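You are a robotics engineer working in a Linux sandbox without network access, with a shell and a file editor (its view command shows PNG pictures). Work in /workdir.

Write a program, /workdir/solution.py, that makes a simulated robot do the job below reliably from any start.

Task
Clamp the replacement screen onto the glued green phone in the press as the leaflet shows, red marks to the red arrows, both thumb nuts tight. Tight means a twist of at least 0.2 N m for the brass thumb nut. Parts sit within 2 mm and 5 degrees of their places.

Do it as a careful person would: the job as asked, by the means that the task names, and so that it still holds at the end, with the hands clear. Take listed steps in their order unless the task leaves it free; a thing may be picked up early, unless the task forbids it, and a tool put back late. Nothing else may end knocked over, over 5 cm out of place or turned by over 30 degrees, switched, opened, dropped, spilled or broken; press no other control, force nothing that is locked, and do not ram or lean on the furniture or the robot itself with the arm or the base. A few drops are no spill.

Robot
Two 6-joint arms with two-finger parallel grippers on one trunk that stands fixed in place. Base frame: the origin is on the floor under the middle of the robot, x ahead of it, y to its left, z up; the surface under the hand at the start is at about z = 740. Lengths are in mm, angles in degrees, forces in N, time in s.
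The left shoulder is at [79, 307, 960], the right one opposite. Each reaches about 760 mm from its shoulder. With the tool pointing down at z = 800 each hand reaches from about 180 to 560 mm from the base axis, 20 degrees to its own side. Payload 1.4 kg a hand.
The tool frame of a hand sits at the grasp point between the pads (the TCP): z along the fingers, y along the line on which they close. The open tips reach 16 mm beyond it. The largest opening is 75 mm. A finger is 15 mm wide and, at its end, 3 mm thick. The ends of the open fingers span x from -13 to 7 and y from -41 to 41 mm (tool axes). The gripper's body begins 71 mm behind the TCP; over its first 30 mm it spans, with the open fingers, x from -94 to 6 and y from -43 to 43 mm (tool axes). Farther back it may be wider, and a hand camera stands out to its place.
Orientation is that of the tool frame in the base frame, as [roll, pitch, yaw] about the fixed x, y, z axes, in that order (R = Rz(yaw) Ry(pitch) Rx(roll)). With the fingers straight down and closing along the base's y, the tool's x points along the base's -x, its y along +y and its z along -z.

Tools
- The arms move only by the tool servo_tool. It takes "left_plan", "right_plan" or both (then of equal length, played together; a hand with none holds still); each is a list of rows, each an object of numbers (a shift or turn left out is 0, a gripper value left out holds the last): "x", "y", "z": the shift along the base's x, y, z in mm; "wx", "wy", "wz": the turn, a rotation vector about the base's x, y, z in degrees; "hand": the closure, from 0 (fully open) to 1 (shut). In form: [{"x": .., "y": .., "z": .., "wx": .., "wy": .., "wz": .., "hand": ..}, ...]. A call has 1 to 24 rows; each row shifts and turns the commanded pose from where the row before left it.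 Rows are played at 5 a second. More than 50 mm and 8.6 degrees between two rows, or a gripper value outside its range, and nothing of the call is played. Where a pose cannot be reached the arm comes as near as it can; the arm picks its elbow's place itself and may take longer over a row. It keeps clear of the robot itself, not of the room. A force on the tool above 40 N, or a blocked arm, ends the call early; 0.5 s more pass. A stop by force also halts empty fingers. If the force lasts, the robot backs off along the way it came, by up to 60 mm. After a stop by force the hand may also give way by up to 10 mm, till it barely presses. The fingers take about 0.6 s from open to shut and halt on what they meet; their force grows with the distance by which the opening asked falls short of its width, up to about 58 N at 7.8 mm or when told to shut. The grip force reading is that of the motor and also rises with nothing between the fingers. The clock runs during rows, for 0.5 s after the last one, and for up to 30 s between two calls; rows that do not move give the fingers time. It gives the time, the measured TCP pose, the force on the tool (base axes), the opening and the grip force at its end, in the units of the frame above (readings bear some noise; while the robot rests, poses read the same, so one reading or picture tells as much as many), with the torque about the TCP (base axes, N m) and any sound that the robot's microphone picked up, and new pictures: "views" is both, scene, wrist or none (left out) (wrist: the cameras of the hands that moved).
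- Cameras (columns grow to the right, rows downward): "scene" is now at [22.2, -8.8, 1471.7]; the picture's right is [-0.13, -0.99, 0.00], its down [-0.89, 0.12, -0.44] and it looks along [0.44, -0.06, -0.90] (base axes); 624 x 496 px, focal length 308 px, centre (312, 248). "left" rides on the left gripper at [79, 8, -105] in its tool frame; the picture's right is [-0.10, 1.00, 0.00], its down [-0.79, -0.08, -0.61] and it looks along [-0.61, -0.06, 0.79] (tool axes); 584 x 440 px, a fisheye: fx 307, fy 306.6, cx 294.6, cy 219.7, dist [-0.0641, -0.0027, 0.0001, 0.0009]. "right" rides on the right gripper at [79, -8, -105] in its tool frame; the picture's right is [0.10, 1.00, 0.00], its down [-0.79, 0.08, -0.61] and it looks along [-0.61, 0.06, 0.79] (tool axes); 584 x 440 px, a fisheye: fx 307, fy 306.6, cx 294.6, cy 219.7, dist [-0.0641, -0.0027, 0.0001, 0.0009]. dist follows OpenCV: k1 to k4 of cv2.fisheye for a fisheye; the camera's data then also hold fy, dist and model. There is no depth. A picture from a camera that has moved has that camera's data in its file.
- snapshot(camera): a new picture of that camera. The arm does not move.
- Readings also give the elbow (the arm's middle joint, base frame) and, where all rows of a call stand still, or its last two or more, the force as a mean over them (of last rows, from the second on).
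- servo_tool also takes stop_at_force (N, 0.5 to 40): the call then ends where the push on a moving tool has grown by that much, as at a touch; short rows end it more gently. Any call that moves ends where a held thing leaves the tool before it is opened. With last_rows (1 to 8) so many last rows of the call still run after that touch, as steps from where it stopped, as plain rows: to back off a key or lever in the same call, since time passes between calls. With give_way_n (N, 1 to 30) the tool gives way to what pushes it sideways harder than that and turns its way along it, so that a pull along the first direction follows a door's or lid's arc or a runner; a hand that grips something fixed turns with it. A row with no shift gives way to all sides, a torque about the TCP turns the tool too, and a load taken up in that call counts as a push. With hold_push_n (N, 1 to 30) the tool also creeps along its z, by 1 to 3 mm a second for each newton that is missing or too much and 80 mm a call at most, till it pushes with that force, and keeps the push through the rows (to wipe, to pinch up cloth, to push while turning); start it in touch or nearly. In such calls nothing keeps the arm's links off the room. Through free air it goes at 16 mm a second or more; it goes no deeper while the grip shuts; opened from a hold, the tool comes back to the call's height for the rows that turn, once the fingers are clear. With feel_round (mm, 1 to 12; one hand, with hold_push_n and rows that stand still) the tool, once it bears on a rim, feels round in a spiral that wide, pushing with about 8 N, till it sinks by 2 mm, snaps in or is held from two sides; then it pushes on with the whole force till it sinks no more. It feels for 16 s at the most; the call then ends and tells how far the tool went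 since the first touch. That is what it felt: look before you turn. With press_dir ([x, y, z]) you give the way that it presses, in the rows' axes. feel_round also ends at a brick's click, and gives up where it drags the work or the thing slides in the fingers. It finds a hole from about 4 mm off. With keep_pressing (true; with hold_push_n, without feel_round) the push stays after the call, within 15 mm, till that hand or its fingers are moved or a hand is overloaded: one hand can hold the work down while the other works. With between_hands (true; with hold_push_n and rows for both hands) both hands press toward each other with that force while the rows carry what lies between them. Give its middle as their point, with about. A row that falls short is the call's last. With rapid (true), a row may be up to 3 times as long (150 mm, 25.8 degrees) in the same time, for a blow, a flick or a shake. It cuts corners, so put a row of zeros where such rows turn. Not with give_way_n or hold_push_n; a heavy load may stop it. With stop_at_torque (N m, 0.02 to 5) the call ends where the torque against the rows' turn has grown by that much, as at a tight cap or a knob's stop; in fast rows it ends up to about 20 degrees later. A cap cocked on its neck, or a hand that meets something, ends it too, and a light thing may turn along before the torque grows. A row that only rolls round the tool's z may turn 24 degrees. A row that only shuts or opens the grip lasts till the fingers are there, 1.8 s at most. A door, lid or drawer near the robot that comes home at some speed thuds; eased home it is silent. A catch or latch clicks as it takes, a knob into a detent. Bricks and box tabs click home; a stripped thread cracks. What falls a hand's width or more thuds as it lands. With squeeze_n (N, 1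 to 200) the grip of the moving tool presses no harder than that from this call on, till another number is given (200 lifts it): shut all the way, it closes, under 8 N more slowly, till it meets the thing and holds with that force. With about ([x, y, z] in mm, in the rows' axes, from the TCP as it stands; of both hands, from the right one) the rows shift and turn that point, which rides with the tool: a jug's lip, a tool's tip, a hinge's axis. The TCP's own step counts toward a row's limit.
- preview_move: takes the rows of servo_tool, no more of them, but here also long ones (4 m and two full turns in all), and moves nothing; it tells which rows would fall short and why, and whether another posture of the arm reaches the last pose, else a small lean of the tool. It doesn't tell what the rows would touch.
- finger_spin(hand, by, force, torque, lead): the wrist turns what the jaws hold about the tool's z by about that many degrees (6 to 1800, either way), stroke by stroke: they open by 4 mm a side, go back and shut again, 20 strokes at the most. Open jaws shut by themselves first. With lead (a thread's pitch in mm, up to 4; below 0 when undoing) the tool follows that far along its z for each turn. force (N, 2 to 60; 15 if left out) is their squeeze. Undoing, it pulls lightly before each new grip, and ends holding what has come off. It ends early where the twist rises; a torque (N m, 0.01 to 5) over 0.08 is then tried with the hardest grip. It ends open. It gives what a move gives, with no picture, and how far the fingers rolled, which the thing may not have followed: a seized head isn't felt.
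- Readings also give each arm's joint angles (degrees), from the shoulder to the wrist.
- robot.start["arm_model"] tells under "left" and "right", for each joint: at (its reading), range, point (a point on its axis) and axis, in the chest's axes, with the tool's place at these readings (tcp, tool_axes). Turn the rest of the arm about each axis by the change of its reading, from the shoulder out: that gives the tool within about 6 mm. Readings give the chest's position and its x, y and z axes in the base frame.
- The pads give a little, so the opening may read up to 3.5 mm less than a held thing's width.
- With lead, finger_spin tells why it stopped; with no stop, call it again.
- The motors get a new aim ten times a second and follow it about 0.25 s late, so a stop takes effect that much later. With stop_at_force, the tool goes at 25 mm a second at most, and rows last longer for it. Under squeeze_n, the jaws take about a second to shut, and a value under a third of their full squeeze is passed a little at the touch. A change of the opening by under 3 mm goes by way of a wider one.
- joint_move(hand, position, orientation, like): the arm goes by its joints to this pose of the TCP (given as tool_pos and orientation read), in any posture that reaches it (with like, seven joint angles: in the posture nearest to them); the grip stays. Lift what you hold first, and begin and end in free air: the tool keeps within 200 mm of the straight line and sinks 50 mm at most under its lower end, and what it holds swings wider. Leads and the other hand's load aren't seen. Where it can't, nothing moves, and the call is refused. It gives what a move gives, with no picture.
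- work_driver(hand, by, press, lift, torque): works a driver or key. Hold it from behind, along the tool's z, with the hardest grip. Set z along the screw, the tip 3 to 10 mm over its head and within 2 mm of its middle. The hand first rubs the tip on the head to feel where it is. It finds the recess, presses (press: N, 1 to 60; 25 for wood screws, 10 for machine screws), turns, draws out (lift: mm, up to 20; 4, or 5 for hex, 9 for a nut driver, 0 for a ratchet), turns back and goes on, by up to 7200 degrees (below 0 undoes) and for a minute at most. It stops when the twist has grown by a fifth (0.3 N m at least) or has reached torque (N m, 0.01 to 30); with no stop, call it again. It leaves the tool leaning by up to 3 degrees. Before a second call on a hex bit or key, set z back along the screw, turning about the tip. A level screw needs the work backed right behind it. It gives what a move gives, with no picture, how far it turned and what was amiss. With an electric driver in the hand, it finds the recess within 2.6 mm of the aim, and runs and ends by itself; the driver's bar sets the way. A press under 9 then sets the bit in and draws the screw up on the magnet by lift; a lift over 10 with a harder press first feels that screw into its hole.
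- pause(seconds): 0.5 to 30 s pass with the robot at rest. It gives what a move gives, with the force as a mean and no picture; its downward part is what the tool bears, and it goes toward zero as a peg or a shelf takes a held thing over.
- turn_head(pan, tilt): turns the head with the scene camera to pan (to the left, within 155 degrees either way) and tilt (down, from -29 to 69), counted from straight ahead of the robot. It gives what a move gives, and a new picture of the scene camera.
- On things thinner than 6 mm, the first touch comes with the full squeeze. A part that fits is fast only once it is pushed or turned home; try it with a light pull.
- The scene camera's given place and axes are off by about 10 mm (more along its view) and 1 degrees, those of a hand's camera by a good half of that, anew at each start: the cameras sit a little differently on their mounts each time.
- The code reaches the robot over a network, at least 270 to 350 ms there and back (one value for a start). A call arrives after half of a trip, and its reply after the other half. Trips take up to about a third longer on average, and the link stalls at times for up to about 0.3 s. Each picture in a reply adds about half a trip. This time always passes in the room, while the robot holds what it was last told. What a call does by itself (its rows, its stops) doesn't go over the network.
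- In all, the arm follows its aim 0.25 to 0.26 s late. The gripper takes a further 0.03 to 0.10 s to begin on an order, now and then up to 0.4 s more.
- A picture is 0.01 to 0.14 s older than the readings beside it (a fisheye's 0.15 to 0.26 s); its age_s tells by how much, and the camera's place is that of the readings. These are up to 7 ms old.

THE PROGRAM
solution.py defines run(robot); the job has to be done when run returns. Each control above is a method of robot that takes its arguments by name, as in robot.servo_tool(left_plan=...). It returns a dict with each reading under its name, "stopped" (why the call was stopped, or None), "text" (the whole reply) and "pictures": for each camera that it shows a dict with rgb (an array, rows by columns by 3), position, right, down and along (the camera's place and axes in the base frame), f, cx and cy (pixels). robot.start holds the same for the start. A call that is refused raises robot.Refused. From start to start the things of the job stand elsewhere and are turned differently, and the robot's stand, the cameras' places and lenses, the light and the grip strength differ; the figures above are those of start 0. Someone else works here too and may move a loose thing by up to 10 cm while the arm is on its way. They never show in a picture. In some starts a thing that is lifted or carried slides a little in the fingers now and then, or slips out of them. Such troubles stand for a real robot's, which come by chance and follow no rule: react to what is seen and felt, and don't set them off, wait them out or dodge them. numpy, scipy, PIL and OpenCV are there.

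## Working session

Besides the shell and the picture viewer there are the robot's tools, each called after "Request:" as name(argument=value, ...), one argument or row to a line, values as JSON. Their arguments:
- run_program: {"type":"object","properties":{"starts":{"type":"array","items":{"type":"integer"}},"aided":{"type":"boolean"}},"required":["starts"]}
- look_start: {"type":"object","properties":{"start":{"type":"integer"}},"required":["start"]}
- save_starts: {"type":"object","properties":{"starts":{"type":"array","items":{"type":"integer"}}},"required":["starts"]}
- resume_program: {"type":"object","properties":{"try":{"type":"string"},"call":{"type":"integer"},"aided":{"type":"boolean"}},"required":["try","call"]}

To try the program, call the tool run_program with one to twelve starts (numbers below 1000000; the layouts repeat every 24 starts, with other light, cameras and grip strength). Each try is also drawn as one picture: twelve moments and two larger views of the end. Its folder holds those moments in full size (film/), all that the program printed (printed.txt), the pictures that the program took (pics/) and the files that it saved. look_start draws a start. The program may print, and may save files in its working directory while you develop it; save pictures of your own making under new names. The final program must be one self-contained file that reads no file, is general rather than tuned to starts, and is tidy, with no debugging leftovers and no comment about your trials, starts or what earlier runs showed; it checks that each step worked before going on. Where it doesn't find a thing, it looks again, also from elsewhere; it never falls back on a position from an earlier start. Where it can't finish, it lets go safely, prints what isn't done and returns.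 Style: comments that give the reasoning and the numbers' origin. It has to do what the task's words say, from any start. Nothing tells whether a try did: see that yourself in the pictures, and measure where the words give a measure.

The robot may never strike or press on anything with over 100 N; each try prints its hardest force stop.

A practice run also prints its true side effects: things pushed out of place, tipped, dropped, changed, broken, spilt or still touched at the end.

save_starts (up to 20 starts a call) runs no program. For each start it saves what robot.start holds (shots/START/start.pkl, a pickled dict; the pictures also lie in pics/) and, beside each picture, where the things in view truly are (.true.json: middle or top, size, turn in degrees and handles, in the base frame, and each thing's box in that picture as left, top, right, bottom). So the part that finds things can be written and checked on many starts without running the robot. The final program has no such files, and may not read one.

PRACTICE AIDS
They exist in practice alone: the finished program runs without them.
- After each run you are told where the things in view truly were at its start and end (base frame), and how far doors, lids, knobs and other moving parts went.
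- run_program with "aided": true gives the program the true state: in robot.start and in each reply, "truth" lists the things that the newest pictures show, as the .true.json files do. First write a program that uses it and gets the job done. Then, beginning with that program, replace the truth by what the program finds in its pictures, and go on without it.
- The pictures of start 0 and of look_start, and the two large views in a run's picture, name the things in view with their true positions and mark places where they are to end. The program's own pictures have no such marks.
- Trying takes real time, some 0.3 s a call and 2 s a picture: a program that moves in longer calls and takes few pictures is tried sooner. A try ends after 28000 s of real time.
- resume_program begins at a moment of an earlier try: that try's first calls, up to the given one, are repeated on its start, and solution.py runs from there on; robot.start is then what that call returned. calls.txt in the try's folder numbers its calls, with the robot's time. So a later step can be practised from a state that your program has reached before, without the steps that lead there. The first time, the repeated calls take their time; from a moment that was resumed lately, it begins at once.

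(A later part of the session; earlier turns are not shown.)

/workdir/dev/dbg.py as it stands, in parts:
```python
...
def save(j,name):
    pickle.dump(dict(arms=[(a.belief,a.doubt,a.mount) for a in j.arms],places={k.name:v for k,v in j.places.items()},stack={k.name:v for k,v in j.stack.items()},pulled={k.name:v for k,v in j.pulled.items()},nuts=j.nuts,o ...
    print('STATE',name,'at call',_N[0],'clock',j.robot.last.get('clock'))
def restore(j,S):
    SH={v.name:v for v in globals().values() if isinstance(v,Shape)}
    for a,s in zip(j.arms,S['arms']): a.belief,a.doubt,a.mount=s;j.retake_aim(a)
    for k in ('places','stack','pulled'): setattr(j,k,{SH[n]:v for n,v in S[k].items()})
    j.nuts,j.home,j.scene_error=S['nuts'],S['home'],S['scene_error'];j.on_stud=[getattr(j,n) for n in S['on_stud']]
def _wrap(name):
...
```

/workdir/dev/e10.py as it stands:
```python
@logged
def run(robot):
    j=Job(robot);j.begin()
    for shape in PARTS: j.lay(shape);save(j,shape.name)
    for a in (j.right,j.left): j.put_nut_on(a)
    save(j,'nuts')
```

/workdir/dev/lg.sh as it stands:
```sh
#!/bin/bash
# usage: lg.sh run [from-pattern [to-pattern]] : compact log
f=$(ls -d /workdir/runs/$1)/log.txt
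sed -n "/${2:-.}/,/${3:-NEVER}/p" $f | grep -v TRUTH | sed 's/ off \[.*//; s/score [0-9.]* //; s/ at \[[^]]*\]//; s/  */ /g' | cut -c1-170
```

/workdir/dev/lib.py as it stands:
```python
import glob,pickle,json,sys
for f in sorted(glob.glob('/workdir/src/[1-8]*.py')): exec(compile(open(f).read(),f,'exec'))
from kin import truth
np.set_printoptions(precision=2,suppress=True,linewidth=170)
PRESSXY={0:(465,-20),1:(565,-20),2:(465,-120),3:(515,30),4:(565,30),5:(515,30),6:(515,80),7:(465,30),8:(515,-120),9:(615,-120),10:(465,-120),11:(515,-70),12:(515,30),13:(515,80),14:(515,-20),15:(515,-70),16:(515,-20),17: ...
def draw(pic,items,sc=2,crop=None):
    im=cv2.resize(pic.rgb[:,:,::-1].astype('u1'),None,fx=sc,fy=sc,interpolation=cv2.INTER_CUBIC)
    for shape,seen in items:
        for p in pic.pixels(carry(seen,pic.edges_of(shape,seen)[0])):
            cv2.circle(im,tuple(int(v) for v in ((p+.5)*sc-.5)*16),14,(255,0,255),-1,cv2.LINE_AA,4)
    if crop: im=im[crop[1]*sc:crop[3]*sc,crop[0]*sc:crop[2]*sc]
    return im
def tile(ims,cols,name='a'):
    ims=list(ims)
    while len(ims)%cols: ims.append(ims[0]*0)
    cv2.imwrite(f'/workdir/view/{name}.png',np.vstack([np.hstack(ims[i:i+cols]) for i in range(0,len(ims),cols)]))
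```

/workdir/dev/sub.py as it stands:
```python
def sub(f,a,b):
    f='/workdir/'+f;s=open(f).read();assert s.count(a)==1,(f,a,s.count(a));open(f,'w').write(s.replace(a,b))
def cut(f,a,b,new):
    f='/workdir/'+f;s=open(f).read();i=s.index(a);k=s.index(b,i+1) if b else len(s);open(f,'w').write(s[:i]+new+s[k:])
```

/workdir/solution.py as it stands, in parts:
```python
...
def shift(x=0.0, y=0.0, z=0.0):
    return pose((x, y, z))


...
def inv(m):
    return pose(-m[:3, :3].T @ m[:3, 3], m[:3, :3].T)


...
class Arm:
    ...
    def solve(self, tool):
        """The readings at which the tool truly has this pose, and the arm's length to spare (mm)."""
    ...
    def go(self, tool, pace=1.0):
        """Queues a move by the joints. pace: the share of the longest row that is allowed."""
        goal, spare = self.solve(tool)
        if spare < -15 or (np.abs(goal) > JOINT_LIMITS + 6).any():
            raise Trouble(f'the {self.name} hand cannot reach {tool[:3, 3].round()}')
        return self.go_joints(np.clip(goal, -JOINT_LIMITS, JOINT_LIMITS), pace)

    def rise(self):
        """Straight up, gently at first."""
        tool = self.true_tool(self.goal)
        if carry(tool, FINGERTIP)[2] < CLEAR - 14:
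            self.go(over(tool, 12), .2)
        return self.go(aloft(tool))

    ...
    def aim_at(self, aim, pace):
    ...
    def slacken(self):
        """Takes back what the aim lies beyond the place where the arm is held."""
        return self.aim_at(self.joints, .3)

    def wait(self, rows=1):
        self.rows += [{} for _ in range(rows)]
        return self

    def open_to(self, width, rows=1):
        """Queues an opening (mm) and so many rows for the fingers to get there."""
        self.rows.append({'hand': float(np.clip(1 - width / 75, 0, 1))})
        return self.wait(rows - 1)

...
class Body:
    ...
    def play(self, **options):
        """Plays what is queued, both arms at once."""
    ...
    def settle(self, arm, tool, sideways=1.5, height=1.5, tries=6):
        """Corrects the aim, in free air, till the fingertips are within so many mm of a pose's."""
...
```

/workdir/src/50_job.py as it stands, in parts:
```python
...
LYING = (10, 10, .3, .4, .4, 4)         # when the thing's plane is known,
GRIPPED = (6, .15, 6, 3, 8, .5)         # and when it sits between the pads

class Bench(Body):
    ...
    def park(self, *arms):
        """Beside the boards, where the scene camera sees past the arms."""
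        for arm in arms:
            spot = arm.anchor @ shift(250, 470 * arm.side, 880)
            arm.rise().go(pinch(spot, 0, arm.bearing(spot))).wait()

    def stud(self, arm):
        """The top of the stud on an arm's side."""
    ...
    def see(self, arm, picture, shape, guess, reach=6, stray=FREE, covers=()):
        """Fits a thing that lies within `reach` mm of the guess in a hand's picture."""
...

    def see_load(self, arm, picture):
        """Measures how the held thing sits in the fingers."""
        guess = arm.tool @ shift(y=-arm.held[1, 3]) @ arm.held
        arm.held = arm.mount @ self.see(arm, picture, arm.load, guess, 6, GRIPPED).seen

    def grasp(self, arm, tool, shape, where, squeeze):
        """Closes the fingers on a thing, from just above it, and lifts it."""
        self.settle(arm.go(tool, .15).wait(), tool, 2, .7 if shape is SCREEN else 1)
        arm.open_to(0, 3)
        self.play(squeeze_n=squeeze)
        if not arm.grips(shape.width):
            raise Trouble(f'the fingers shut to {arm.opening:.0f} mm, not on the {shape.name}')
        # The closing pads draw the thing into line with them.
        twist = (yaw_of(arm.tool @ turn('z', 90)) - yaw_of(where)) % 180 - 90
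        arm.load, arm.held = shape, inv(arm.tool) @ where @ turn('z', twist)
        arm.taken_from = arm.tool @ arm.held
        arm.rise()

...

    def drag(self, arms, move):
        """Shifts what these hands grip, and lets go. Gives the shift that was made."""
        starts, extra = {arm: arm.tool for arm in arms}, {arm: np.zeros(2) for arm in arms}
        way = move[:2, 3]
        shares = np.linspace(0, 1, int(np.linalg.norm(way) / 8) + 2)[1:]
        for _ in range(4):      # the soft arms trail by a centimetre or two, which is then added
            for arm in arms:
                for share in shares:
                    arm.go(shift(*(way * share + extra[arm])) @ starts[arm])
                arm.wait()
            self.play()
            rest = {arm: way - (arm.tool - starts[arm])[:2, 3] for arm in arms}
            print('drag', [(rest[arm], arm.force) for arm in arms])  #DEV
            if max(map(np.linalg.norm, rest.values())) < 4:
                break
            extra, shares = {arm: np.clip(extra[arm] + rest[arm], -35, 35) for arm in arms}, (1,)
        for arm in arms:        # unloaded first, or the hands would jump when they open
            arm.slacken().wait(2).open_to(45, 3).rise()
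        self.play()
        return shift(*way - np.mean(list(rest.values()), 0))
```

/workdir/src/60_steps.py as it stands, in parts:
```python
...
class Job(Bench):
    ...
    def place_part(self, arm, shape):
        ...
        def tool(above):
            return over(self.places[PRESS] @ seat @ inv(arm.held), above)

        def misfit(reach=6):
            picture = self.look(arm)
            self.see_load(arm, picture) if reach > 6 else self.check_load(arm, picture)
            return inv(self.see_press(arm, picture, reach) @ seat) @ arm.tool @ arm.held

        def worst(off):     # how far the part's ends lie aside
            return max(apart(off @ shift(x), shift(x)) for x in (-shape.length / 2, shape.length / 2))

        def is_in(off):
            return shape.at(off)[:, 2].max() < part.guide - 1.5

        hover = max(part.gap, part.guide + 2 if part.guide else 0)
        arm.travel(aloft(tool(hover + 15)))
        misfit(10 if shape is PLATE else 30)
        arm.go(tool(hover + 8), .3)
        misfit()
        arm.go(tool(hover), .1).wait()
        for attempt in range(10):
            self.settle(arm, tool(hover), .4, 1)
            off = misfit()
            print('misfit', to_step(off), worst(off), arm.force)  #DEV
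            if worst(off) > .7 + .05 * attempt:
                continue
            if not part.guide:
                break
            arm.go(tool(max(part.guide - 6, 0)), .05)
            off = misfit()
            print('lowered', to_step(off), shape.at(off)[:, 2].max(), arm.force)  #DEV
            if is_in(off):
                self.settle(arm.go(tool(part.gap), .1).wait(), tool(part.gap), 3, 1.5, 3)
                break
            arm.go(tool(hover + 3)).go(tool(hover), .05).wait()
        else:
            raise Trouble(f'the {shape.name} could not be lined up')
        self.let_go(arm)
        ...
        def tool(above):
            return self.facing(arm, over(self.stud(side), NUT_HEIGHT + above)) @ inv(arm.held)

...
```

```bash
cd /workdir && cat dev/e8.py; ls runs | tail -30; cat dev/ov.py; cat dev/a21.py
```

```text
def run(robot):
    j=Job(Spy(robot))
    for a,s in zip(j.arms,STATE): a.belief,a.doubt,a.mount=s
    a=j.right;j.retake_aim(a)
    c=shift(*a.tips[:3,3]);b=a.bearing(c)
    def tr(): print('   truth',[(t['name'][:9],t['centre'],t['yaw'],t['tilt']) for t in j.robot.last['truth'] if 'nut' in t['name'] or 'press base' in t['name'] or 'plate' in t['name']])
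    def st(s): print(s,j.robot.last['clock'],'tips',a.tips[:3,3]-c[:3,3],'lag',a.aim-a.joints,'F',a.force,'T',a.torque,a.opening)
    def sweep(f,t,step):
        for y in np.linspace(f,t,int(np.ceil(abs(t-f)/step))+1)[1:]: a.go(tips_at(c,b+y),3)
    j.picture('right');tr();print([t for t in j.robot.last['truth'] if 'nut' in t['name']])
    y=90
    for k in range(10):
        sweep(y,-90,10);a.wait(2);j.play(rapid=True,squeeze_n=10);st('turned')
        tz=a.torque[2]
        a.open_to(45,2);sweep(-90,90,23);a.wait(1);j.play(rapid=True);st('back')
        top=a.tips[2,3]+7
        n=j.see(a,j.picture('right'),NUT,flat(*c[:2,3],top),8,learn=False);tr()
        c=shift(*n[:2,3],n[2,3]-7)
        a.go(tips_at(c,b+90),.3);j.settle(a,tips_at(c,b+90),1.2,1.5,3)
        a.open_to(0,3);j.play(squeeze_n=10);st('shut');y=90
        if abs(tz)>.17: break
    a.open_to(0,3);j.play(squeeze_n=40);st('hard')
    for y in range(89,70,-1):
        a.go(tips_at(c,b+y)).wait(2);j.play();st(y)
        if abs(a.torque[2])>.6: break
    j.picture('right');tr()
    a.open_to(45,3);j.play();st('open');j.picture('right');tr()
016_start26
016_start27
016_start28
016_start29
016_start30
016_start31
016_start32
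016_start33
016_start34
016_start35
017_start36
017_start37
017_start38
017_start39
017_start40
017_start41
017_start42
017_start43
017_start44
017_start45
017_start46
017_start47
018_start0
018_start1
018_start2
018_start6
019_start0
019_start1
019_start2
019_start6
# usage: ov.py run scale cols crop|- overlay(0/1) n n n
import sys,os
sys.path.insert(0,'/workdir/dev')
from lib import *
def load_run(run):
    d=glob.glob(f'/workdir/runs/{run}')[0];L=pickle.load(open(d+'/log.pkl','rb'))
    return d,L
def load_pic(d,L,n):
    if os.path.exists(f'{d}/p{n}.pkl'): return Picture(pickle.load(open(f'{d}/p{n}.pkl','rb')))
    if os.path.exists(f'{d}/order.pkl'):
        order=pickle.load(open(f'{d}/order.pkl','rb'));files=[f for f in sorted(glob.glob(d+'/pics/*.png'),key=lambda f:int(os.path.basename(f).split('_')[0])) if '/000_' not in f]
        f=files[order.index(n)-len(order)]
    else:
        ns=sorted({e['n'] for e in L});files=[f for f in sorted(glob.glob(d+'/pics/*.png')) if '/000_' not in f and 'scene' not in f][2:]
        f=files[ns.index(n)]
    j=json.load(open(f[:-3]+'json'));j['rgb']=cv2.imread(f)[:,:,::-1]
    return Picture(j)
SH={v.name:v for v in list(globals().values()) if isinstance(v,Shape)}
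if __name__=='__main__':
    d,L=load_run(sys.argv[1]);sc=int(sys.argv[2]);crop=None if sys.argv[4]=='-' else list(map(int,sys.argv[4].split(',')))
    ims=[]
    for n in map(int,sys.argv[6:]):
        p=load_pic(d,L,n)
        im=np.ascontiguousarray(draw(p,[(SH[e['shape']],e['seen']) for e in L if e['n']==n and sys.argv[5]=='1' and e['shape'] in SH],sc,crop));cv2.putText(im,str(n),(3,16),0,.6,(0,255,0),2);ims.append(im)
    H=max(i.shape[0] for i in ims);W=max(i.shape[1] for i in ims)
    tile([cv2.copyMakeBorder(i,0,H-i.shape[0],0,W-i.shape[1],0) for i in ims],int(sys.argv[3]))
# offline: survey + planning on the saved scene pictures
import sys;sys.path.insert(0,'dev')
from lib import *
import time
class R: pass
class Stop(Exception): pass
ims=[]
for s in range(24,48):
    r=R();r.start=pickle.load(open(f'shots/{s-24}/start.pkl','rb'));j=Job(r);T=truth(s-24)
    p=Picture(pickle.load(open(glob.glob(f'runs/01[67]_start{s}/survey.pkl')[0],'rb'))['pictures']['scene']);t0=time.time()
    off=pickle.load(open('dev/surveys.pkl','rb'))[s]['press'][:2,3]-PRESSXY[s-24]
    m=j.find_things(p,shift(*-off)@p.camera);j.home=j.places[PRESS];t1=time.time()
    nut=[min((np.hypot(*(n[:2,3]-t['centre'][:2])).round(),n[2,3]-t['foot_top_z'][1]) for t in T['nut']) for n in j.nuts]
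    log=[];j.shelve_nut=lambda n:log.append('shelve t%s'%j.reach_out(j.right,8,n));goal=[j.places[PRESS]];j.slide_press=goal.append
    j.draw_press_near();g=goal[-1]
    print(s,m and m.name,[(int(a),int(b)) for a,b in nut],PRESSXY[s-24],'->',g[:2,3].round(),j.work_tilt(g,8),log,'pull',[int(np.hypot(*j.pull_for(k)[:2,3])) for k in PARTS],'nut tilt',[min(j.reach_out(a,8,n) for a in j.arms) for n in j.nuts],round(t1-t0),round(time.time()-t1))
    im=np.full((170,330,3),255,'u1');px=lambda P:np.c_[165-P[:,1]/3.6,(800-P[:,0])/3.6].astype('i4')
    for sh,pl,c in [(k,v,(0,0,0)) for k,v in j.places.items()]+[(NUT,n,(0,140,255)) for n in j.nuts]+[(PRESS,g,(0,0,255))]+[(PARTS[k].board,j.pull_for(k)@j.places[PARTS[k].board],(255,0,0)) for k in (SCREEN,PLATE)]:
        cv2.polylines(im,[cv2.convexHull(px(sh.at(pl)))],True,c)
    cv2.putText(im,str(s-24),(2,14),0,.5,(0,0,0));ims.append(im)
tile(ims,4)
```

```bash
cd /workdir && dev/lg.sh 019_start0 | head -120
```

```text
== begin [] call 0
== survey [] call 0
 see#6 l press share 0.88 hits 222 vs guess [15.7 -9.06 -1.23 -1.69 -0.45 -0.9 ]
 see#7 r press share 0.96 hits 236 vs guess [14.14 -0.78 -1.28 1.26 -0.75 -0.65]
== slide_press [[460.0, 10.0, 755.0]] call 7
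 see#10 l press share 0.86 hits 218 vs guess [ 0.78 0.73 1.18 0.05 -0.07 0.59]
 see#11 r press share 0.88 hits 225 vs guess [ 0.04 0.3 -0.36 0.03 -0.07 -0.94]
 settle in 2 calls, to call 13 [-0.32 0.02 0.64 -0.04 0.08 0.2 ]
 settle in 2 calls, to call 15 [-0.84 -1.57 -1.31 -0.06 0.04 -0.18]
drag [(array([-9.19, 10.82]), array([ 3.5, -5.5, -2. ])), (array([-7.46, 10.46]), array([ 4.6, -0.5, -0.4]))]
drag [(array([-4.74, 1.78]), array([ 3.4, -3.4, -1.4])), (array([1. , 0.41]), array([ 8.1, -2.7, 0.2]))]
drag [(array([ 4.05, -10.57]), array([ 3.1, -2.9, -2.5])), (array([ 10.14, -10.96]), array([-1. , -7.6, 1.5]))]
drag [(array([ 4.19, -5.94]), array([-0.7, 3.2, -1.8])), (array([ 7.04, -6.11]), array([-3.6, 0.1, -0.2]))]
 see#22 l press share 0.84 hits 215 vs guess [-2.42 1.75 0.77 -0.07 -0.11 -1. ]
 see#23 r press share 0.90 hits 226 vs guess [ 0.55 1.54 1.27 -0.09 0.12 -0.91]
== pick_part ['left', 'phone', 8] call 23
 see#26 l phone share 0.99 hits 330 vs guess [-2.75 -4. -0.52 -0.66 -0.21 -0.53]
 see#28 l phone share 0.95 hits 330 vs guess [-0.34 -0.04 -0.26 -0.26 -0.17 0.04]
 settle in 2 calls, to call 30 [ 0.22 -0.43 -0.56 -0.01 -0.16 0.12]
== place_part ['left', 'phone'] call 31
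 see#33 l phone share 0.96 hits 309 vs guess [ 0.32 -0.07 0.74 -0.41 0. -3.09]
 see#33 l press share 0.95 hits 105 vs guess [2.95 2.09 1.12 0.87 0.58 0.01]
 see#35 l phone share 0.97 hits 311 vs guess [ 0.01 -0.07 0.01 0.14 0.07 -0.11]
 see#35 l press share 0.97 hits 128 vs guess [ 0.4 0.12 0.25 -0.28 -0.37 -0.12]
 settle in 4 calls, to call 39 [-0.22 -0.15 0.39 -0.08 -0.06 0.2 ]
 see#40 l phone share 0.95 hits 304 vs guess [-0.02 -0.05 0.01 0.08 -0.36 0.16]
 see#40 l press share 0.96 hits 140 vs guess [ 0.14 0.36 1.04 -0.05 -0.29 0.03]
misfit [ 0.05 -0.57 5.36 0.19 -0.15 0.33] 0.9364928827201826 [-0.3 0. -1. ]
 settle in 3 calls, to call 43 [ 0.08 0.09 0.6 -0.29 -0.31 -0.17]
 see#44 l phone share 0.96 hits 308 vs guess [ 0.03 -0.06 -0.04 0.01 -0.02 0.02]
 see#44 l press share 0.95 hits 139 vs guess [-0.1 0.46 0.61 0.02 -0.13 -0.08]
misfit [ 0.04 -0.42 5.95 0.32 -0.16 -0.07] 0.4913668552208132 [ 2.9 -3.1 -1.7]
 see#46 l phone share 0.96 hits 307 vs guess [ 0.01 -0.06 -0. 0.01 0. 0.03]
 see#46 l press share 0.98 hits 141 vs guess [-0.13 -0.83 -0.47 -0.18 -0.07 0.04]
lowered [ 0.45 0.26 3.58 0.32 -0.05 -0.1 ] 3.7917537023294696 [ 0.6 -0.2 -0.2]
 settle in 6 calls, to call 52 [ 0.03 -0.16 0.05 -0.12 -0.03 0.02]
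 see#53 l phone share 0.96 hits 309 vs guess [ 0.01 -0.06 -0.01 -0.01 -0.05 0.06]
 see#53 l press share 0.97 hits 143 vs guess [-0.24 0.5 -0.07 -0.16 -0.15 0.1 ]
misfit [ 0.42 -0.49 6.11 0.18 -0.02 -0.02] 0.6666354379864685 [ 0.3 -0.1 -1.3]
 see#55 l phone share 0.94 hits 303 vs guess [-0.03 -0.06 0.03 0.13 -0.16 0.04]
 see#55 l press share 0.97 hits 138 vs guess [ 0.13 0.02 -0.78 -0.09 -0.05 -0.1 ]
lowered [ 0.63 -0.36 3.27 0.35 -0.19 0.27] 3.631786304622441 [-1.1 1.4 1.7]
 settle in 7 calls, to call 62 [-0.06 1.37 -1.15 0. 0.08 0.37]
 see#63 l phone share 0.94 hits 302 vs guess [-0. -0.06 0. 0.03 -0.08 0.05]
 see#63 l press share 0.96 hits 144 vs guess [-1.5 0.98 0.32 0.06 -0.06 0.31]
misfit [ 0.13 -1.09 4.53 -0.11 -0.03 0.12] 1.226742143420836 [ 3.5 -2.7 -2.2]
 settle in 6 calls, to call 69 [ 0.22 0.23 -0.73 -0.16 -0.06 0.03]
 see#70 l phone share 0.96 hits 308 vs guess [-0.04 -0.05 0.07 0.04 0.04 0.04]
 see#70 l press share 0.96 hits 140 vs guess [-0.38 0.09 -0. -0.12 -0.08 -0.02]
misfit [ 0.1 0.09 5.34 0.22 -0.03 0.09] 0.21129174881494295 [-0.4 0.5 -1. ]
 see#72 l phone share 0.94 hits 301 vs guess [ 0.14 -0.01 -0.01 -0.22 0.97 0.27]
 see#72 l press share 0.97 hits 134 vs guess [ 0.01 -0.15 -0.48 -0.07 -0.07 -0.05]
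lowered [-0.69 -0.07 1.8 -0.07 1.09 0.34] 3.0065104453640856 [-1.7 0.8 2. ]
 settle in 7 calls, to call 79 [-1.11 0.7 -1.39 -0.07 0.02 -0.23]
 see#80 l phone share 0.93 hits 296 vs guess [ 0.22 -0.01 -0.05 -0.35 0.74 0.5 ]
 see#80 l press share 0.97 hits 138 vs guess [ 0.55 -0.07 0.41 -0.13 -0.14 0.05]
misfit [-0.94 -1.1 4.15 -0.23 0.81 0.22] 1.6346806711487716 [-0.2 -0.3 -1.3]
 settle in 6 calls, to call 86 [-1.06 0.87 -0.5 0.29 0.35 -0.01]
 see#87 l phone share 0.94 hits 300 vs guess [ 0.03 -0.02 -0.05 -0.04 -0.02 0.04]
 see#87 l press share 0.96 hits 136 vs guess [-0.05 0.08 0.18 -0.03 -0.15 -0.07]
misfit [-0.67 -1.16 5.28 -0.38 0.39 0.11] 1.4395528077928927 [ 2.4 -1.9 -0.3]
 settle in 1 calls, to call 88 [ 0.02 -0.16 -0.07 0.13 0.15 -0.21]
 see#89 l phone share 0.95 hits 304 vs guess [-0.03 -0.02 0.04 0.02 0.03 0.01]
 see#89 l press share 0.97 hits 142 vs guess [ 0.42 0.2 0.08 -0.04 -0.17 0.04]
misfit [-0.24 -0.17 5.89 -0.1 0.32 -0.24] 0.5014329887484378 [-0.3 0.7 -1.8]
 see#91 l phone share 0.92 hits 293 vs guess [ 0. -0.05 -0.05 0.2 -0.46 0.17]
 see#91 l press share 0.97 hits 133 vs guess [-0.32 -0.45 -0.82 -0.04 -0.04 0. ]
lowered [-0.52 -0.27 1.01 0.14 -0.28 0.16] 1.369981075608108 [-1.4 0. 0.5]
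 settle in 1 calls, to call 92 [-0.7 -0.39 -0.18 0.11 0.13 -0.12]
 see#94 l press share 0.98 hits 192 vs guess [-0.08 -0.55 0.65 0. 0.21 -0.23]
 see#94 l phone share 0.98 hits 328 vs guess [-0.39 -0.02 0.46 -0.03 -0.04 0.24]
RESULT phone [-0.39 -0.02 0.46 -0.03 -0.04 0.24]
Traceback (most recent call last):
 File "solution.py", line 1181, in run
 try: body(Spy(robot))
 ~~~~^^^^^^^^^^^^
 File "solution.py", line 1188, in run
 for shape in PARTS: j.lay(shape);save(j,shape.name)
 ~~~~^^^^^^^^^^^^^^
 File "solution.py", line 1162, in save
 pickle.dump(dict(arms=[(a.belief,a.doubt,a.mount) for a in j.arms],places={k.name:v for k,v in j.places.items()},stack={k.name:v for k,v in j.stack.items()},pulled={k.na
 ^^^^^^^^^^^^^
AttributeError: 'Job' object has no attribute 'scene_error'
```

```bash
cd /workdir/dev && cat > p30.py <<'E'
from sub import *
sub('dev/dbg.py',"(a.belief,a.doubt,a.mount) for a in j.arms]","(a.belief,a.doubt,a.mount,a.anchor) for a in j.arms]")
sub('dev/dbg.py',",scene_error=j.scene_error","")
sub('dev/dbg.py',"a.belief,a.doubt,a.mount=s;","a.belief,a.doubt,a.mount,a.anchor=s;")
sub('dev/dbg.py',"j.nuts,j.home,j.scene_error=S['nuts'],S['home'],S['scene_error']","j.nuts,j.home=S['nuts'],S['home']")
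cut('src/50_job.py',"        # The closing pads draw","        arm.rise()\n\n    def let_go","        arm.load, arm.held, arm.taken_from = shape, inv(arm.tool) @ where, where\n")
cut('src/50_job.py',"    def see_load","    def grasp",'''    def see_load(self, arm, picture, reach=6):
        """Measures how the held thing sits in the fingers."""
        guess = arm.tool @ shift(y=-arm.held[1, 3]) @ arm.held
        arm.held = arm.mount @ self.see(arm, picture, arm.load, guess, reach, GRIPPED).seen

''')
sub('src/50_job.py',"GRIPPED = (6, .15, 6, 3, 8, .5) ","GRIPPED = (6, .15, 6, 3, 8, 3)  ")
cut('src/50_job.py',"    def drag",None,'''    def drag(self, arms, move):
        """Shifts what these hands grip, and lets go. Gives the shift that was made."""
        starts, way = {arm: arm.tool for arm in arms}, move[:2, 3]
        for share in np.linspace(0, 1, int(np.linalg.norm(way) / 8) + 2)[1:]:
            for arm in arms:
                arm.go(shift(*way * share) @ starts[arm])
        for last in (False, False, True):
            for arm in arms:
                arm.wait()
            self.play()
            made = np.mean([(arm.tool - starts[arm])[:2, 3] for arm in arms], 0)
            print('drag', way, made, [arm.force for arm in arms])  #DEV
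            # The soft arms trail by up to 20 mm, which is then added; much more means a hindrance.
            if last or not 6 < np.linalg.norm(way - made) < 40:
                break
            for arm in arms:
                arm.aim_at(arm.aim + arm.solve(move @ starts[arm])[0] - arm.joints, .15)
        for arm in arms:        # unloaded first, or the hands would jump when they open
            arm.slacken().wait(2).open_to(45, 3).rise()
        self.play()
        return shift(*made)
''')
sub('src/60_steps.py',"self.see_load(arm, picture) if reach > 6 else","self.see_load(arm, picture, 12) if reach > 6 else")
sub('src/60_steps.py',"hover = max(part.gap, part.guide + 2 if part.guide else 0)","hover, inside = part.guide + 2.5 if part.guide else part.gap, max(part.guide - 6, 0)")
sub('src/60_steps.py',"self.settle(arm, tool(hover), .4, 1)","self.settle(arm, tool(hover), .4, 1.5 if part.guide else 1)")
sub('src/60_steps.py',"            arm.go(tool(max(part.guide - 6, 0)), .05)\n","            self.settle(arm.go(tool(inside), .05).wait(), tool(inside), 3, 2, 1)\n")
E
python p30.py && cd .. && (cat src/[1-8]*.py dev/dbg.py dev/e10.py) > solution.py && python -c "import solution"
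```

```text
(no output)
```

Request:
run_program(
  starts=[0,1,7],
  aided=true,
)

```text
start 0: the program ran to its end; ended at 120 s after 55 calls; force stops 0; side effects: sp screen is still touched; picture: runs/020_start0/film.png
truly, at the start (base frame, mm): glued green phone middle [439.0, 298.0, 757.0], turned -120.0 degrees; replacement screen middle [522.0, 250.0, 754.0], turned -120.0 degrees; yellow rubber pad middle [415.0, -297.0, 756.0], turned -68.0 degrees; blue pressure plate middle [496.0, -263.0, 757.0], turned -68.0 degrees; brass thumb nut middle [411.0, -393.0, 753.0], turned 101.0 degrees; brass thumb nut middle [365.0, -57.0, 747.0], turned -20.0 degrees; black press board middle [418.0, -295.0, 747.0], turned -68.0 degrees; screen press base middle [465.0, -20.0, 765.0], turned -90.0 degrees; grey screen board middle [479.0, 275.0, 746.0], turned -120.0 degrees
truly, at the end (base frame, mm): glued green phone middle [455.0, -6.0, 758.0], turned -92.0 degrees; replacement screen middle [503.0, 258.0, 754.0], turned -114.0 degrees; yellow rubber pad middle [415.0, -297.0, 756.0], turned -68.0 degrees; blue pressure plate middle [496.0, -263.0, 757.0], turned -68.0 degrees; brass thumb nut middle [411.0, -393.0, 753.0], turned 101.0 degrees; brass thumb nut middle [365.0, -57.0, 747.0], turned -20.0 degrees; grey screen board middle [479.0, 275.0, 746.0], turned -120.0 degrees; screen press base middle [456.0, -6.0, 765.0], turned -92.0 degrees; black press board middle [418.0, -295.0, 747.0], turned -68.0 degrees; press leaflet middle [773.0, -45.0, 873.0], turned -82.0 degrees; blue stock carton middle [800.0, 570.0, 777.0], turned -87.0 degrees
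FAIL Trouble('the fingers shut to 0 mm, not on the screen')

start 1: the program ran to its end; ended at 75 s after 32 calls; force stops 0; side effects: none; picture: runs/020_start1/film.png
truly, at the start (base frame, mm): glued green phone middle [486.0, 288.0, 757.0], turned -70.0 degrees; replacement screen middle [576.0, 322.0, 754.0], turned -70.0 degrees; yellow rubber pad middle [572.0, -336.0, 756.0], turned -100.0 degrees; blue pressure plate middle [659.0, -350.0, 757.0], turned -100.0 degrees; brass thumb nut middle [399.0, -197.0, 747.0], turned -81.0 degrees; brass thumb nut middle [382.0, -411.0, 747.0], turned 89.0 degrees; screen press base middle [565.0, -20.0, 765.0], turned -90.0 degrees; grey screen board middle [529.0, 304.0, 746.0], turned -70.0 degrees; black press board middle [576.0, -336.0, 747.0], turned -100.0 degrees
truly, at the end (base frame, mm): glued green phone middle [523.0, 263.0, 755.0], turned -71.0 degrees; replacement screen middle [576.0, 322.0, 754.0], turned -70.0 degrees; yellow rubber pad middle [572.0, -336.0, 756.0], turned -100.0 degrees; blue pressure plate middle [659.0, -350.0, 757.0], turned -100.0 degrees; brass thumb nut middle [399.0, -197.0, 747.0], turned -81.0 degrees; brass thumb nut middle [382.0, -411.0, 747.0], turned 89.0 degrees; screen press base middle [462.0, -10.0, 765.0], turned -92.0 degrees; grey screen board middle [529.0, 304.0, 746.0], turned -70.0 degrees; press leaflet middle [807.0, 41.0, 873.0], turned -95.0 degrees; black press board middle [576.0, -336.0, 747.0], turned -100.0 degrees
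FAIL Trouble('a move ended early (stopped in row 11 (left hand): the held thing left the tool; the commanded pose is now the measured one)')

start 7: the program ran to its end; ended at 352 s after 213 calls; force stops 0; side effects: none; picture: runs/020_start7/film.png
truly, at the start (base frame, mm): glued green phone middle [398.0, 274.0, 757.0], turned -83.0 degrees; replacement screen middle [493.0, 285.0, 754.0], turned -83.0 degrees; yellow rubber pad middle [377.0, -193.0, 756.0], turned -89.0 degrees; blue pressure plate middle [465.0, -192.0, 757.0], turned -89.0 degrees; brass thumb nut middle [319.0, 104.0, 747.0], turned -78.0 degrees; brass thumb nut middle [545.0, -358.0, 747.0], turned 98.0 degrees; black press board middle [381.0, -193.0, 747.0], turned -89.0 degrees; grey screen board middle [443.0, 279.0, 746.0], turned -83.0 degrees
truly, at the end (base frame, mm): glued green phone middle [427.0, 34.0, 758.0], turned -90.0 degrees; replacement screen middle [427.0, 34.0, 760.0], turned -90.0 degrees; yellow rubber pad middle [427.0, 34.0, 764.0], turned -89.0 degrees; blue pressure plate middle [427.0, 34.0, 771.0], turned -89.0 degrees; brass thumb nut middle [428.0, -43.0, 789.0], turned -100.0 degrees; brass thumb nut middle [331.0, 81.0, 747.0], turned 135.0 degrees; screen press base middle [427.0, 35.0, 765.0], turned -89.0 degrees; grey screen board middle [443.0, 279.0, 746.0], turned -83.0 degrees; black press board middle [381.0, -193.0, 747.0], turned -89.0 degrees; press leaflet middle [745.0, -6.0, 873.0], turned -111.0 degrees
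FAIL Trouble('the nut is not where it was expected')
```

```bash
cd /workdir; dev/lg.sh 020_start0 'pick_part' ; echo; dev/lg.sh 020_start1 'pick_part'; grep TRUTH runs/020_start0/log.txt | tail -2
```

```text
== pick_part ['left', 'phone', 8] call 22
 see#25 l phone share 1.00 hits 333 vs guess [-6.21 -6.01 -0.46 -0.72 -0.25 -0.56]
 see#27 l phone share 0.95 hits 330 vs guess [-0.52 -0.6 -0.42 -0.23 -0.09 0.1 ]
 settle in 1 calls, to call 28 [-1.42 0.01 -0.21 -0.25 -0.03 -0.27]
== place_part ['left', 'phone'] call 29
 see#31 l phone share 0.96 hits 296 vs guess [ 0.21 0.04 0.26 -0.34 0.02 0.41]
 see#31 l press share 0.96 hits 114 vs guess [2.78 2.57 1.13 0.79 0.46 0.09]
 see#33 l phone share 0.92 hits 286 vs guess [ 0.13 0.01 -0.16 0.22 -0.05 0.08]
 see#33 l press share 0.96 hits 125 vs guess [ 0.37 0.08 0.44 -0.37 -0.5 -0.11]
 settle in 7 calls, to call 40 [-0.33 -0.54 -3.23 -0.06 -0.08 -0.29]
 see#41 l phone share 0.94 hits 292 vs guess [-0.59 -0.06 0.02 -0.12 0.02 1.33]
 see#41 l press share 0.97 hits 144 vs guess [-0.05 -0.07 -0.04 -0.17 -0.32 -0.01]
misfit [ 0.07 -0.32 3.33 0.13 0.29 1.06] 1.4640771877649257 [-1.2 1.1 0.2]
 settle in 2 calls, to call 43 [ 0.13 -0.01 0.72 0.12 -0.16 0.03]
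 see#44 l phone share 0.95 hits 295 vs guess [ 0.01 -0.04 -0.01 0.01 0.01 -0.01]
 see#44 l press share 0.98 hits 143 vs guess [ 0.3 0.31 0.99 -0.06 -0.26 -0. ]
misfit [-0.21 -0.22 6.22 0.23 0.39 0.02] 0.3191232198643321 [ 3.1 -1.9 -1.3]
 settle in 1 calls, to call 45 [ 0.62 1.89 0.61 0.14 -0.1 0.04]
 see#46 l phone share 0.93 hits 290 vs guess [-0.04 -0.03 0.05 -0.03 -0.04 0.01]
 see#46 l press share 0.98 hits 138 vs guess [-1.67 0.86 -0.79 -0.12 -0.12 0.27]
lowered [-0.26 -0.38 1.45 0.18 0.22 -0.22] 1.7655615368355129 [-2.7 1.6 1.4]
 settle in 1 calls, to call 47 [-0.34 0.41 0.43 0.11 -0.1 -0.12]
 see#49 l press share 0.98 hits 183 vs guess [-0.73 0.01 0.82 -0.02 0.15 -0.1 ]
 see#49 l phone share 0.98 hits 328 vs guess [-0.17 -0.4 0.34 0.2 -0.1 0.07]
RESULT phone [-0.17 -0.4 0.34 0.2 -0.1 0.07]
STATE phone at call 49 clock None
== pick_part ['left', 'screen', 8] call 49
 see#51 l screen share 0.62 hits 100 vs guess [-8.04 -4.04 13.5 10.3 -7.33 0.52]
 see#53 l screen share 0.67 hits 108 vs guess [ 1.45 -3.66 -9.01 -12.03 0.73 -3.1 ]
 settle in 1 calls, to call 54 [-0.29 0.37 0.16 -0.07 -0.29 0.32]
Traceback (most recent call last):
 File "solution.py", line 1178, in run
 try: body(Spy(robot))
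 ~~~~^^^^^^^^^^^^
 File "solution.py", line 1185, in run
 for shape in PARTS: j.lay(shape);save(j,shape.name)
 ~~~~~^^^^^^^
 File "solution.py", line 1076, in lay
 if self.pick_part(arm, shape, tilt):
 ~~~~~~~~~~~~~~^^^^^^^^^^^^^^^^^^
 File "solution.py", line 1170, in g
 try: return f(self,*a,**k)
 ~^^^^^^^^^^^^^
 File "solution.py", line 1009, in pick_part
 self.grasp(arm, tool, shape, where, PARTS[shape].squeeze)
 ~~~~~~~~~~^^^^^^^^^^^^^^^^^^^^^^^^^^^^^^^^^^^^^^^^^^^^^^^
 File "solution.py", line 797, in grasp
 raise Trouble(f'the fingers shut to {arm.opening:.0f} mm, not on the {shape.name}')
<run_path>.Trouble: the fingers shut to 0 mm, not on the screen

== pick_part ['left', 'phone', 8] call 22
 see#24 l phone share 0.93 hits 315 vs guess [-5.71 7.67 -0.3 -0.52 0.43 -0.08]
 see#26 l phone share 0.83 hits 278 vs guess [-0.42 0.11 0.09 -0.25 0.09 -0.05]
 settle in 3 calls, to call 29 [ 0.26 0.62 -0.61 0.01 -0.55 0.06]
== place_part ['left', 'phone'] call 30
 !call 31 servo_tool stopped in row 11 (left hand): the held thing left the tool; the commanded pose is now the measured one ['stopped in row 11 (left hand): the held thi
Traceback (most recent call last):
 File "solution.py", line 1178, in run
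 try: body(Spy(robot))
 ~~~~^^^^^^^^^^^^
 File "solution.py", line 1185, in run
 for shape in PARTS: j.lay(shape);save(j,shape.name)
 ~~~~~^^^^^^^
 File "solution.py", line 1077, in lay
 return self.place_part(arm, shape)
 ~~~~~~~~~~~~~~~^^^^^^^^^^^^
 File "solution.py", line 1170, in g
 try: return f(self,*a,**k)
 ~^^^^^^^^^^^^^
 File "solution.py", line 1040, in place_part
 misfit(10 if shape is PLATE else 30)
 ~~~~~~^^^^^^^^^^^^^^^^^^^^^^^^^^^^^^
 File "solution.py", line 1028, in misfit
 picture = self.look(arm)
 File "solution.py", line 741, in look
 self.play()
 ~~~~~~~~~^^
 File "solution.py", line 613, in play
 raise Trouble(f"a move ended early ({reply['stopped'] or 'out of reach'})")
<run_path>.Trouble: a move ended early (stopped in row 11 (left hand): the held thing left the tool; the commanded pose is now the measured one)
  TRUTH place_part phone 455,-6,758 -92 t0; screen 522,250,754 -120 t0; pad 415,-297,756 -68 t0; plate 496,-263,757 -68 t0; nut 411,-393,753 101 t0; nut 365,-57,747 -20 t0; base 456,-6,765 -92 t0; black 418,-295,747 -68 t0; grey  479,275,746 -120 t0
  TRUTH pick_part phone 455,-6,758 -92 t0; screen 503,258,754 -114 t0; pad 415,-297,756 -68 t0; plate 496,-263,757 -68 t0; nut 411,-393,753 101 t0; nut 365,-57,747 -20 t0; grey  479,275,746 -120 t0; base 456,-6,765 -92 t0; black 418,-295,747 -68 t0; carton 800,570,777 -87 t0
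```

```bash
cd /workdir && dev/lg.sh 020_start7 'pick_part' | grep -v 'see#' ; dev/lg.sh 020_start7 'put_nut_on'
```

```text
== pick_part ['left', 'phone', 8] call 20
 settle in 1 calls, to call 25 [-0.79 0.15 -0.63 -0.12 0.18 -0.04]
== place_part ['left', 'phone'] call 26
 settle in 3 calls, to call 33 [ 0.23 0.24 -0.93 0.26 -0.15 0.2 ]
misfit [ 0.11 -0.41 4.47 0.59 0.08 0.2 ] 0.6380491795561422 [ 1.6 -1.2 -1.5]
 settle in 2 calls, to call 36 [ 0.05 -1.02 2.52 0.09 -0.16 -0.24]
lowered [ 0.87 0.43 1.6 0.01 1.97 -0.61] 3.730846514923061 [-1.8 2.6 2.6]
 settle in 6 calls, to call 43 [ 0.13 -0.17 -0.02 -0.11 0.21 0.05]
misfit [ 2.74 -1.64 5.39 -0.46 1.32 -0.48] 3.4850967854072543 [-1.5 1. -0.2]
 settle in 6 calls, to call 50 [-0.52 1.19 2.33 0.28 0.28 0.28]
misfit [-0.75 -0.57 7.15 -0.42 1.51 0.33] 1.1790318317473505 [ 1.7 -1.4 -1.7]
 settle in 5 calls, to call 56 [-0.15 -0.04 -0.2 0.31 0.6 -0.05]
misfit [-0.3 -0.23 5.58 -0.7 1.26 0.1 ] 0.4328086292715832 [ 0.7 -0.1 -2.5]
 settle in 1 calls, to call 58 [-0.27 0.57 1.02 0.07 0.09 0.01]
lowered [-0.51 -0.06 0.9 -0.11 0.62 0.04] 1.6143494056716734 [ 2.5 -2.1 -1.1]
 settle in 1 calls, to call 60 [-0.06 0.18 0.42 0.12 0.11 0.01]
RESULT phone [ 0.01 -0.27 0.67 -0.02 -0.16 -0.14]
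STATE phone at call 62 clock None
== pick_part ['left', 'screen', 8] call 62
 settle in 4 calls, to call 70 [ 0.82 0.17 -0.13 0.06 0.05 -0.04]
== place_part ['left', 'screen'] call 71
 settle in 7 calls, to call 82 [-0. 0.04 -0.34 0.06 0.34 -0. ]
misfit [ 0.18 -0.98 2.66 -0.22 0.01 -0.1 ] 1.0994473471798496 [ 2.2 -1.3 -1.4]
 settle in 6 calls, to call 89 [-0.87 0.11 -0.91 -0. 0.29 0.04]
misfit [ 0.26 -1.42 2.94 -0.27 -0.27 0.02] 1.4569880591410147 [ 1.2 -0.3 -0.8]
 settle in 6 calls, to call 96 [ 0.03 -0.42 -0.31 -0.18 0.06 -0.1 ]
misfit [ 0.76 0.19 3.53 0.04 -0.17 -0.22] 0.8694608327016663 [-0.3 0.2 0. ]
 settle in 3 calls, to call 100 [-0.34 0.19 0.01 -0.02 0.16 -0.08]
misfit [-0.06 -0.57 3.69 0.07 -0.08 -0.04] 0.6094997236660825 [ 0.8 -0.1 -0.9]
RESULT screen [-0.06 0.52 -0.03 0.01 -0.05 0.41]
STATE screen at call 103 clock None
== pick_part ['right', 'pad', 8] call 103
 settle in 1 calls, to call 109 [-0.1 -0.02 0.68 -0.25 0.03 0.28]
== place_part ['right', 'pad'] call 110
 settle in 5 calls, to call 119 [-0.31 0.05 0.78 -0.07 0. -0.01]
misfit [ 0.37 -0.28 1.84 -0.02 -0.34 0.1 ] 0.5397834330084204 [ 2. 0.6 -0.6]
RESULT pad [-0.04 -0.46 -1.5 0.48 0.26 -0.02]
STATE pad at call 122 clock None
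== pick_part ['right', 'plate', 8] call 122
 settle in 4 calls, to call 130 [-0.53 1.52 0.59 -0.04 0.09 0.33]
== place_part ['right', 'plate'] call 131
 settle in 7 calls, to call 142 [-1.74 -0.22 -2.22 -0.42 0.32 0.25]
misfit [ 1.26 -0.58 22.15 -0.13 0.06 0.26] 1.6014714857419248 [-3.1 -2.3 -1.2]
 settle in 6 calls, to call 149 [ 0.5 -0.3 0.4 0.28 -0.43 -0.07]
misfit [ 0.66 0.21 23.98 0.11 0.46 -0.08] 0.7360306912204606 [-0.2 -0.4 -2.7]
 settle in 2 calls, to call 152 [ 1.91 -0.66 6.41 0.14 -0.26 -0.1 ]
lowered [-0.8 1.9 22.3 -0.35 0.14 0.15] 22.619588241400823 [2.6 2.6 4. ]
 settle in 7 calls, to call 160 [-0.73 -0. -0.56 -0.62 0.48 -0.06]
misfit [ 0.97 -0.24 23.41 -0.52 -0.69 -0.3 ] 1.1859603997730903 [ 0.1 -0.1 -2.1]
 settle in 6 calls, to call 167 [-0.23 0.01 2.41 -0.42 0.51 -0.06]
misfit [ 0.76 0.12 26.3 -0.49 -0.27 -0.07] 0.798776243666979 [-0.6 -0.9 -2.5]
 settle in 2 calls, to call 170 [-0.15 -2.2 -7.35 -0.61 0.6 -0.28]
lowered [ 1.02 -0.6 8.69 -0.22 -0.73 -0.2 ] 9.841505718844662 [ 0.1 0.3 -1.7]
 settle in 1 calls, to call 172 [ 0.1 -0.3 -0.38 -0.02 -0.22 -0.04]
RESULT plate [ 0.57 -0.27 -0.04 -0.45 0.44 -0.04]
STATE plate at call 174 clock None
== put_nut_on ['right'] call 174
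== pick_nut ['right', [299.0, 120.0, 755.0], 6] call 174
 settle in 1 calls, to call 179 [-0.95 -0.41 0.92 -0.07 0.05 0.04]
held [ -2.58 -0.54 4.31 81.67 -150.21 -2.69]
 settle in 7 calls, to call 189 [ 0.18 -0.53 0.25 -0.06 0. 0. ]
held [ -2.75 -0.24 4.29 81.32 -149.73 -3.83]
 settle in 2 calls, to call 192 [ 0.46 -0.11 -0.94 0.01 -0.08 -0.11]
nut down [-0.32 0.65 -7.34] [-1.7 -1.1 2.9]
== put_nut_on ['left'] call 195
== pick_nut ['right', [516.0, -342.0, 755.0], 21] call 195
 settle in 2 calls, to call 201 [ 0.43 0.6 0.44 -0.04 -0.19 0.04]
held [ -3.98 0.3 9.37 -9.2 -156.32 1.11]
 settle in 3 calls, to call 208 [ 0.47 -0.37 -0.25 0.02 0.06 -0.07]
held [ -4.32 0.06 10. -9.21 -157.48 1.37]
 settle in 1 calls, to call 210 [ 0.54 0.43 -0.65 -0.04 -0. -0.15]
nut down [-0.85 0.09 -1.49] [0.9 1. 5.8]
Traceback (most recent call last):
 File "solution.py", line 1178, in run
 try: body(Spy(robot))
 ~~~~^^^^^^^^^^^^
 File "solution.py", line 1186, in run
 for a in (j.right,j.left): j.put_nut_on(a)
 ~~~~~~~~~~~~^^^
 File "solution.py", line 1170, in g
 try: return f(self,*a,**k)
 ~^^^^^^^^^^^^^
 File "solution.py", line 1115, in put_nut_on
 self.see_nut(arm, self.look(arm), over(self.stud(side), 6.5), 6)
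 ~~~~~~~~~~~~^^^^^^^^^^^^^^^^^^^^^^^^^^^^^^^^^^^^^^^^^^^^^^^^^^^^
 File "solution.py", line 783, in see_nut
 fit = self.see(arm, picture, NUT, guess, reach, LYING)
 File "solution.py", line 755, in see
 raise Trouble(f'the {shape.name} is not where it was expected')
<run_path>.Trouble: the nut is not where it was expected
== put_nut_on ['right'] call 174
== pick_nut ['right', [299.0, 120.0, 755.0], 6] call 174
 see#176 r nut share 1.00 hits 27 vs guess [-4.41 -1.35 -0.01 -0.01 0.01 0. ]
 see#178 r nut share 0.89 hits 24 vs guess [ 0.22 1.04 -0.03 -0.02 0.02 0. ]
 settle in 1 calls, to call 179 [-0.95 -0.41 0.92 -0.07 0.05 0.04]
 see#182 r nut share 0.81 hits 14 vs guess [ 0.66 0.01 0.83 -1.08 3.95 -0. ]
held [ -2.58 -0.54 4.31 81.67 -150.21 -2.69]
 see#182 r plate share 0.76 hits 92 vs guess [ 0.89 -1.21 -1.55 -0.82 0.63 0.23]
 settle in 7 calls, to call 189 [ 0.18 -0.53 0.25 -0.06 0. 0. ]
 see#190 r nut share 0.82 hits 14 vs guess [ 0.29 0.01 0.06 -0.95 0.13 -0. ]
held [ -2.75 -0.24 4.29 81.32 -149.73 -3.83]
 see#190 r plate share 0.84 hits 96 vs guess [-0.22 -0.37 0.21 -0.22 -0.3 -0.1 ]
 settle in 2 calls, to call 192 [ 0.46 -0.11 -0.94 0.01 -0.08 -0.11]
nut down [-0.32 0.65 -7.34] [-1.7 -1.1 2.9]
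 see#195 r nut share 0.88 hits 25 vs guess [ 1.1 0.78 0.03 0.01 -0. -0. ]
== put_nut_on ['left'] call 195
== pick_nut ['right', [516.0, -342.0, 755.0], 21] call 195
 see#197 r nut share 0.76 hits 21 vs guess [10.87 -4.45 -0.03 -0. 0.03 0. ]
 see#199 r nut share 0.74 hits 20 vs guess [-0.02 -0.34 -0.07 -0. 0.05 0. ]
 settle in 2 calls, to call 201 [ 0.43 0.6 0.44 -0.04 -0.19 0.04]
 see#205 r nut share 1.00 hits 19 vs guess [ 2.67 -0. -1.24 -0.2 2.44 0. ]
held [ -3.98 0.3 9.37 -9.2 -156.32 1.11]
 see#205 r plate share 0.87 hits 82 vs guess [-1.22 -0.02 1.51 -0.98 0.67 0.65]
 settle in 3 calls, to call 208 [ 0.47 -0.37 -0.25 0.02 0.06 -0.07]
 see#209 r nut share 0.97 hits 18 vs guess [ 0.57 0. -0.45 0.12 -1.17 0. ]
held [ -4.32 0.06 10. -9.21 -157.48 1.37]
 see#209 r plate share 0.92 hits 78 vs guess [-0.1 0.8 1.37 -0.77 0.18 -0.62]
 settle in 1 calls, to call 210 [ 0.54 0.43 -0.65 -0.04 -0. -0.15]
nut down [-0.85 0.09 -1.49] [0.9 1. 5.8]
 see#213 r nut share 0.20 hits 6 vs guess [-2.06 2.03 0. -0. -0.01 -0. ]
Traceback (most recent call last):
 File "solution.py", line 1178, in run
 try: body(Spy(robot))
 ~~~~^^^^^^^^^^^^
 File "solution.py", line 1186, in run
 for a in (j.right,j.left): j.put_nut_on(a)
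 ~~~~~~~~~~~~^^^
 File "solution.py", line 1170, in g
 try: return f(self,*a,**k)
 ~^^^^^^^^^^^^^
 File "solution.py", line 1115, in put_nut_on
 self.see_nut(arm, self.look(arm), over(self.stud(side), 6.5), 6)
 ~~~~~~~~~~~~^^^^^^^^^^^^^^^^^^^^^^^^^^^^^^^^^^^^^^^^^^^^^^^^^^^^
 File "solution.py", line 783, in see_nut
 fit = self.see(arm, picture, NUT, guess, reach, LYING)
 File "solution.py", line 755, in see
 raise Trouble(f'the {shape.name} is not where it was expected')
<run_path>.Trouble: the nut is not where it was expected
```

```bash
cd /workdir && python dev/ov.py 020_start0 1 2 - 1 51 53 && cp view/a.png view/b.png && python dev/ov.py 020_start7 1 2 - 1 205 209 213 195
```

```text
(no output)
```

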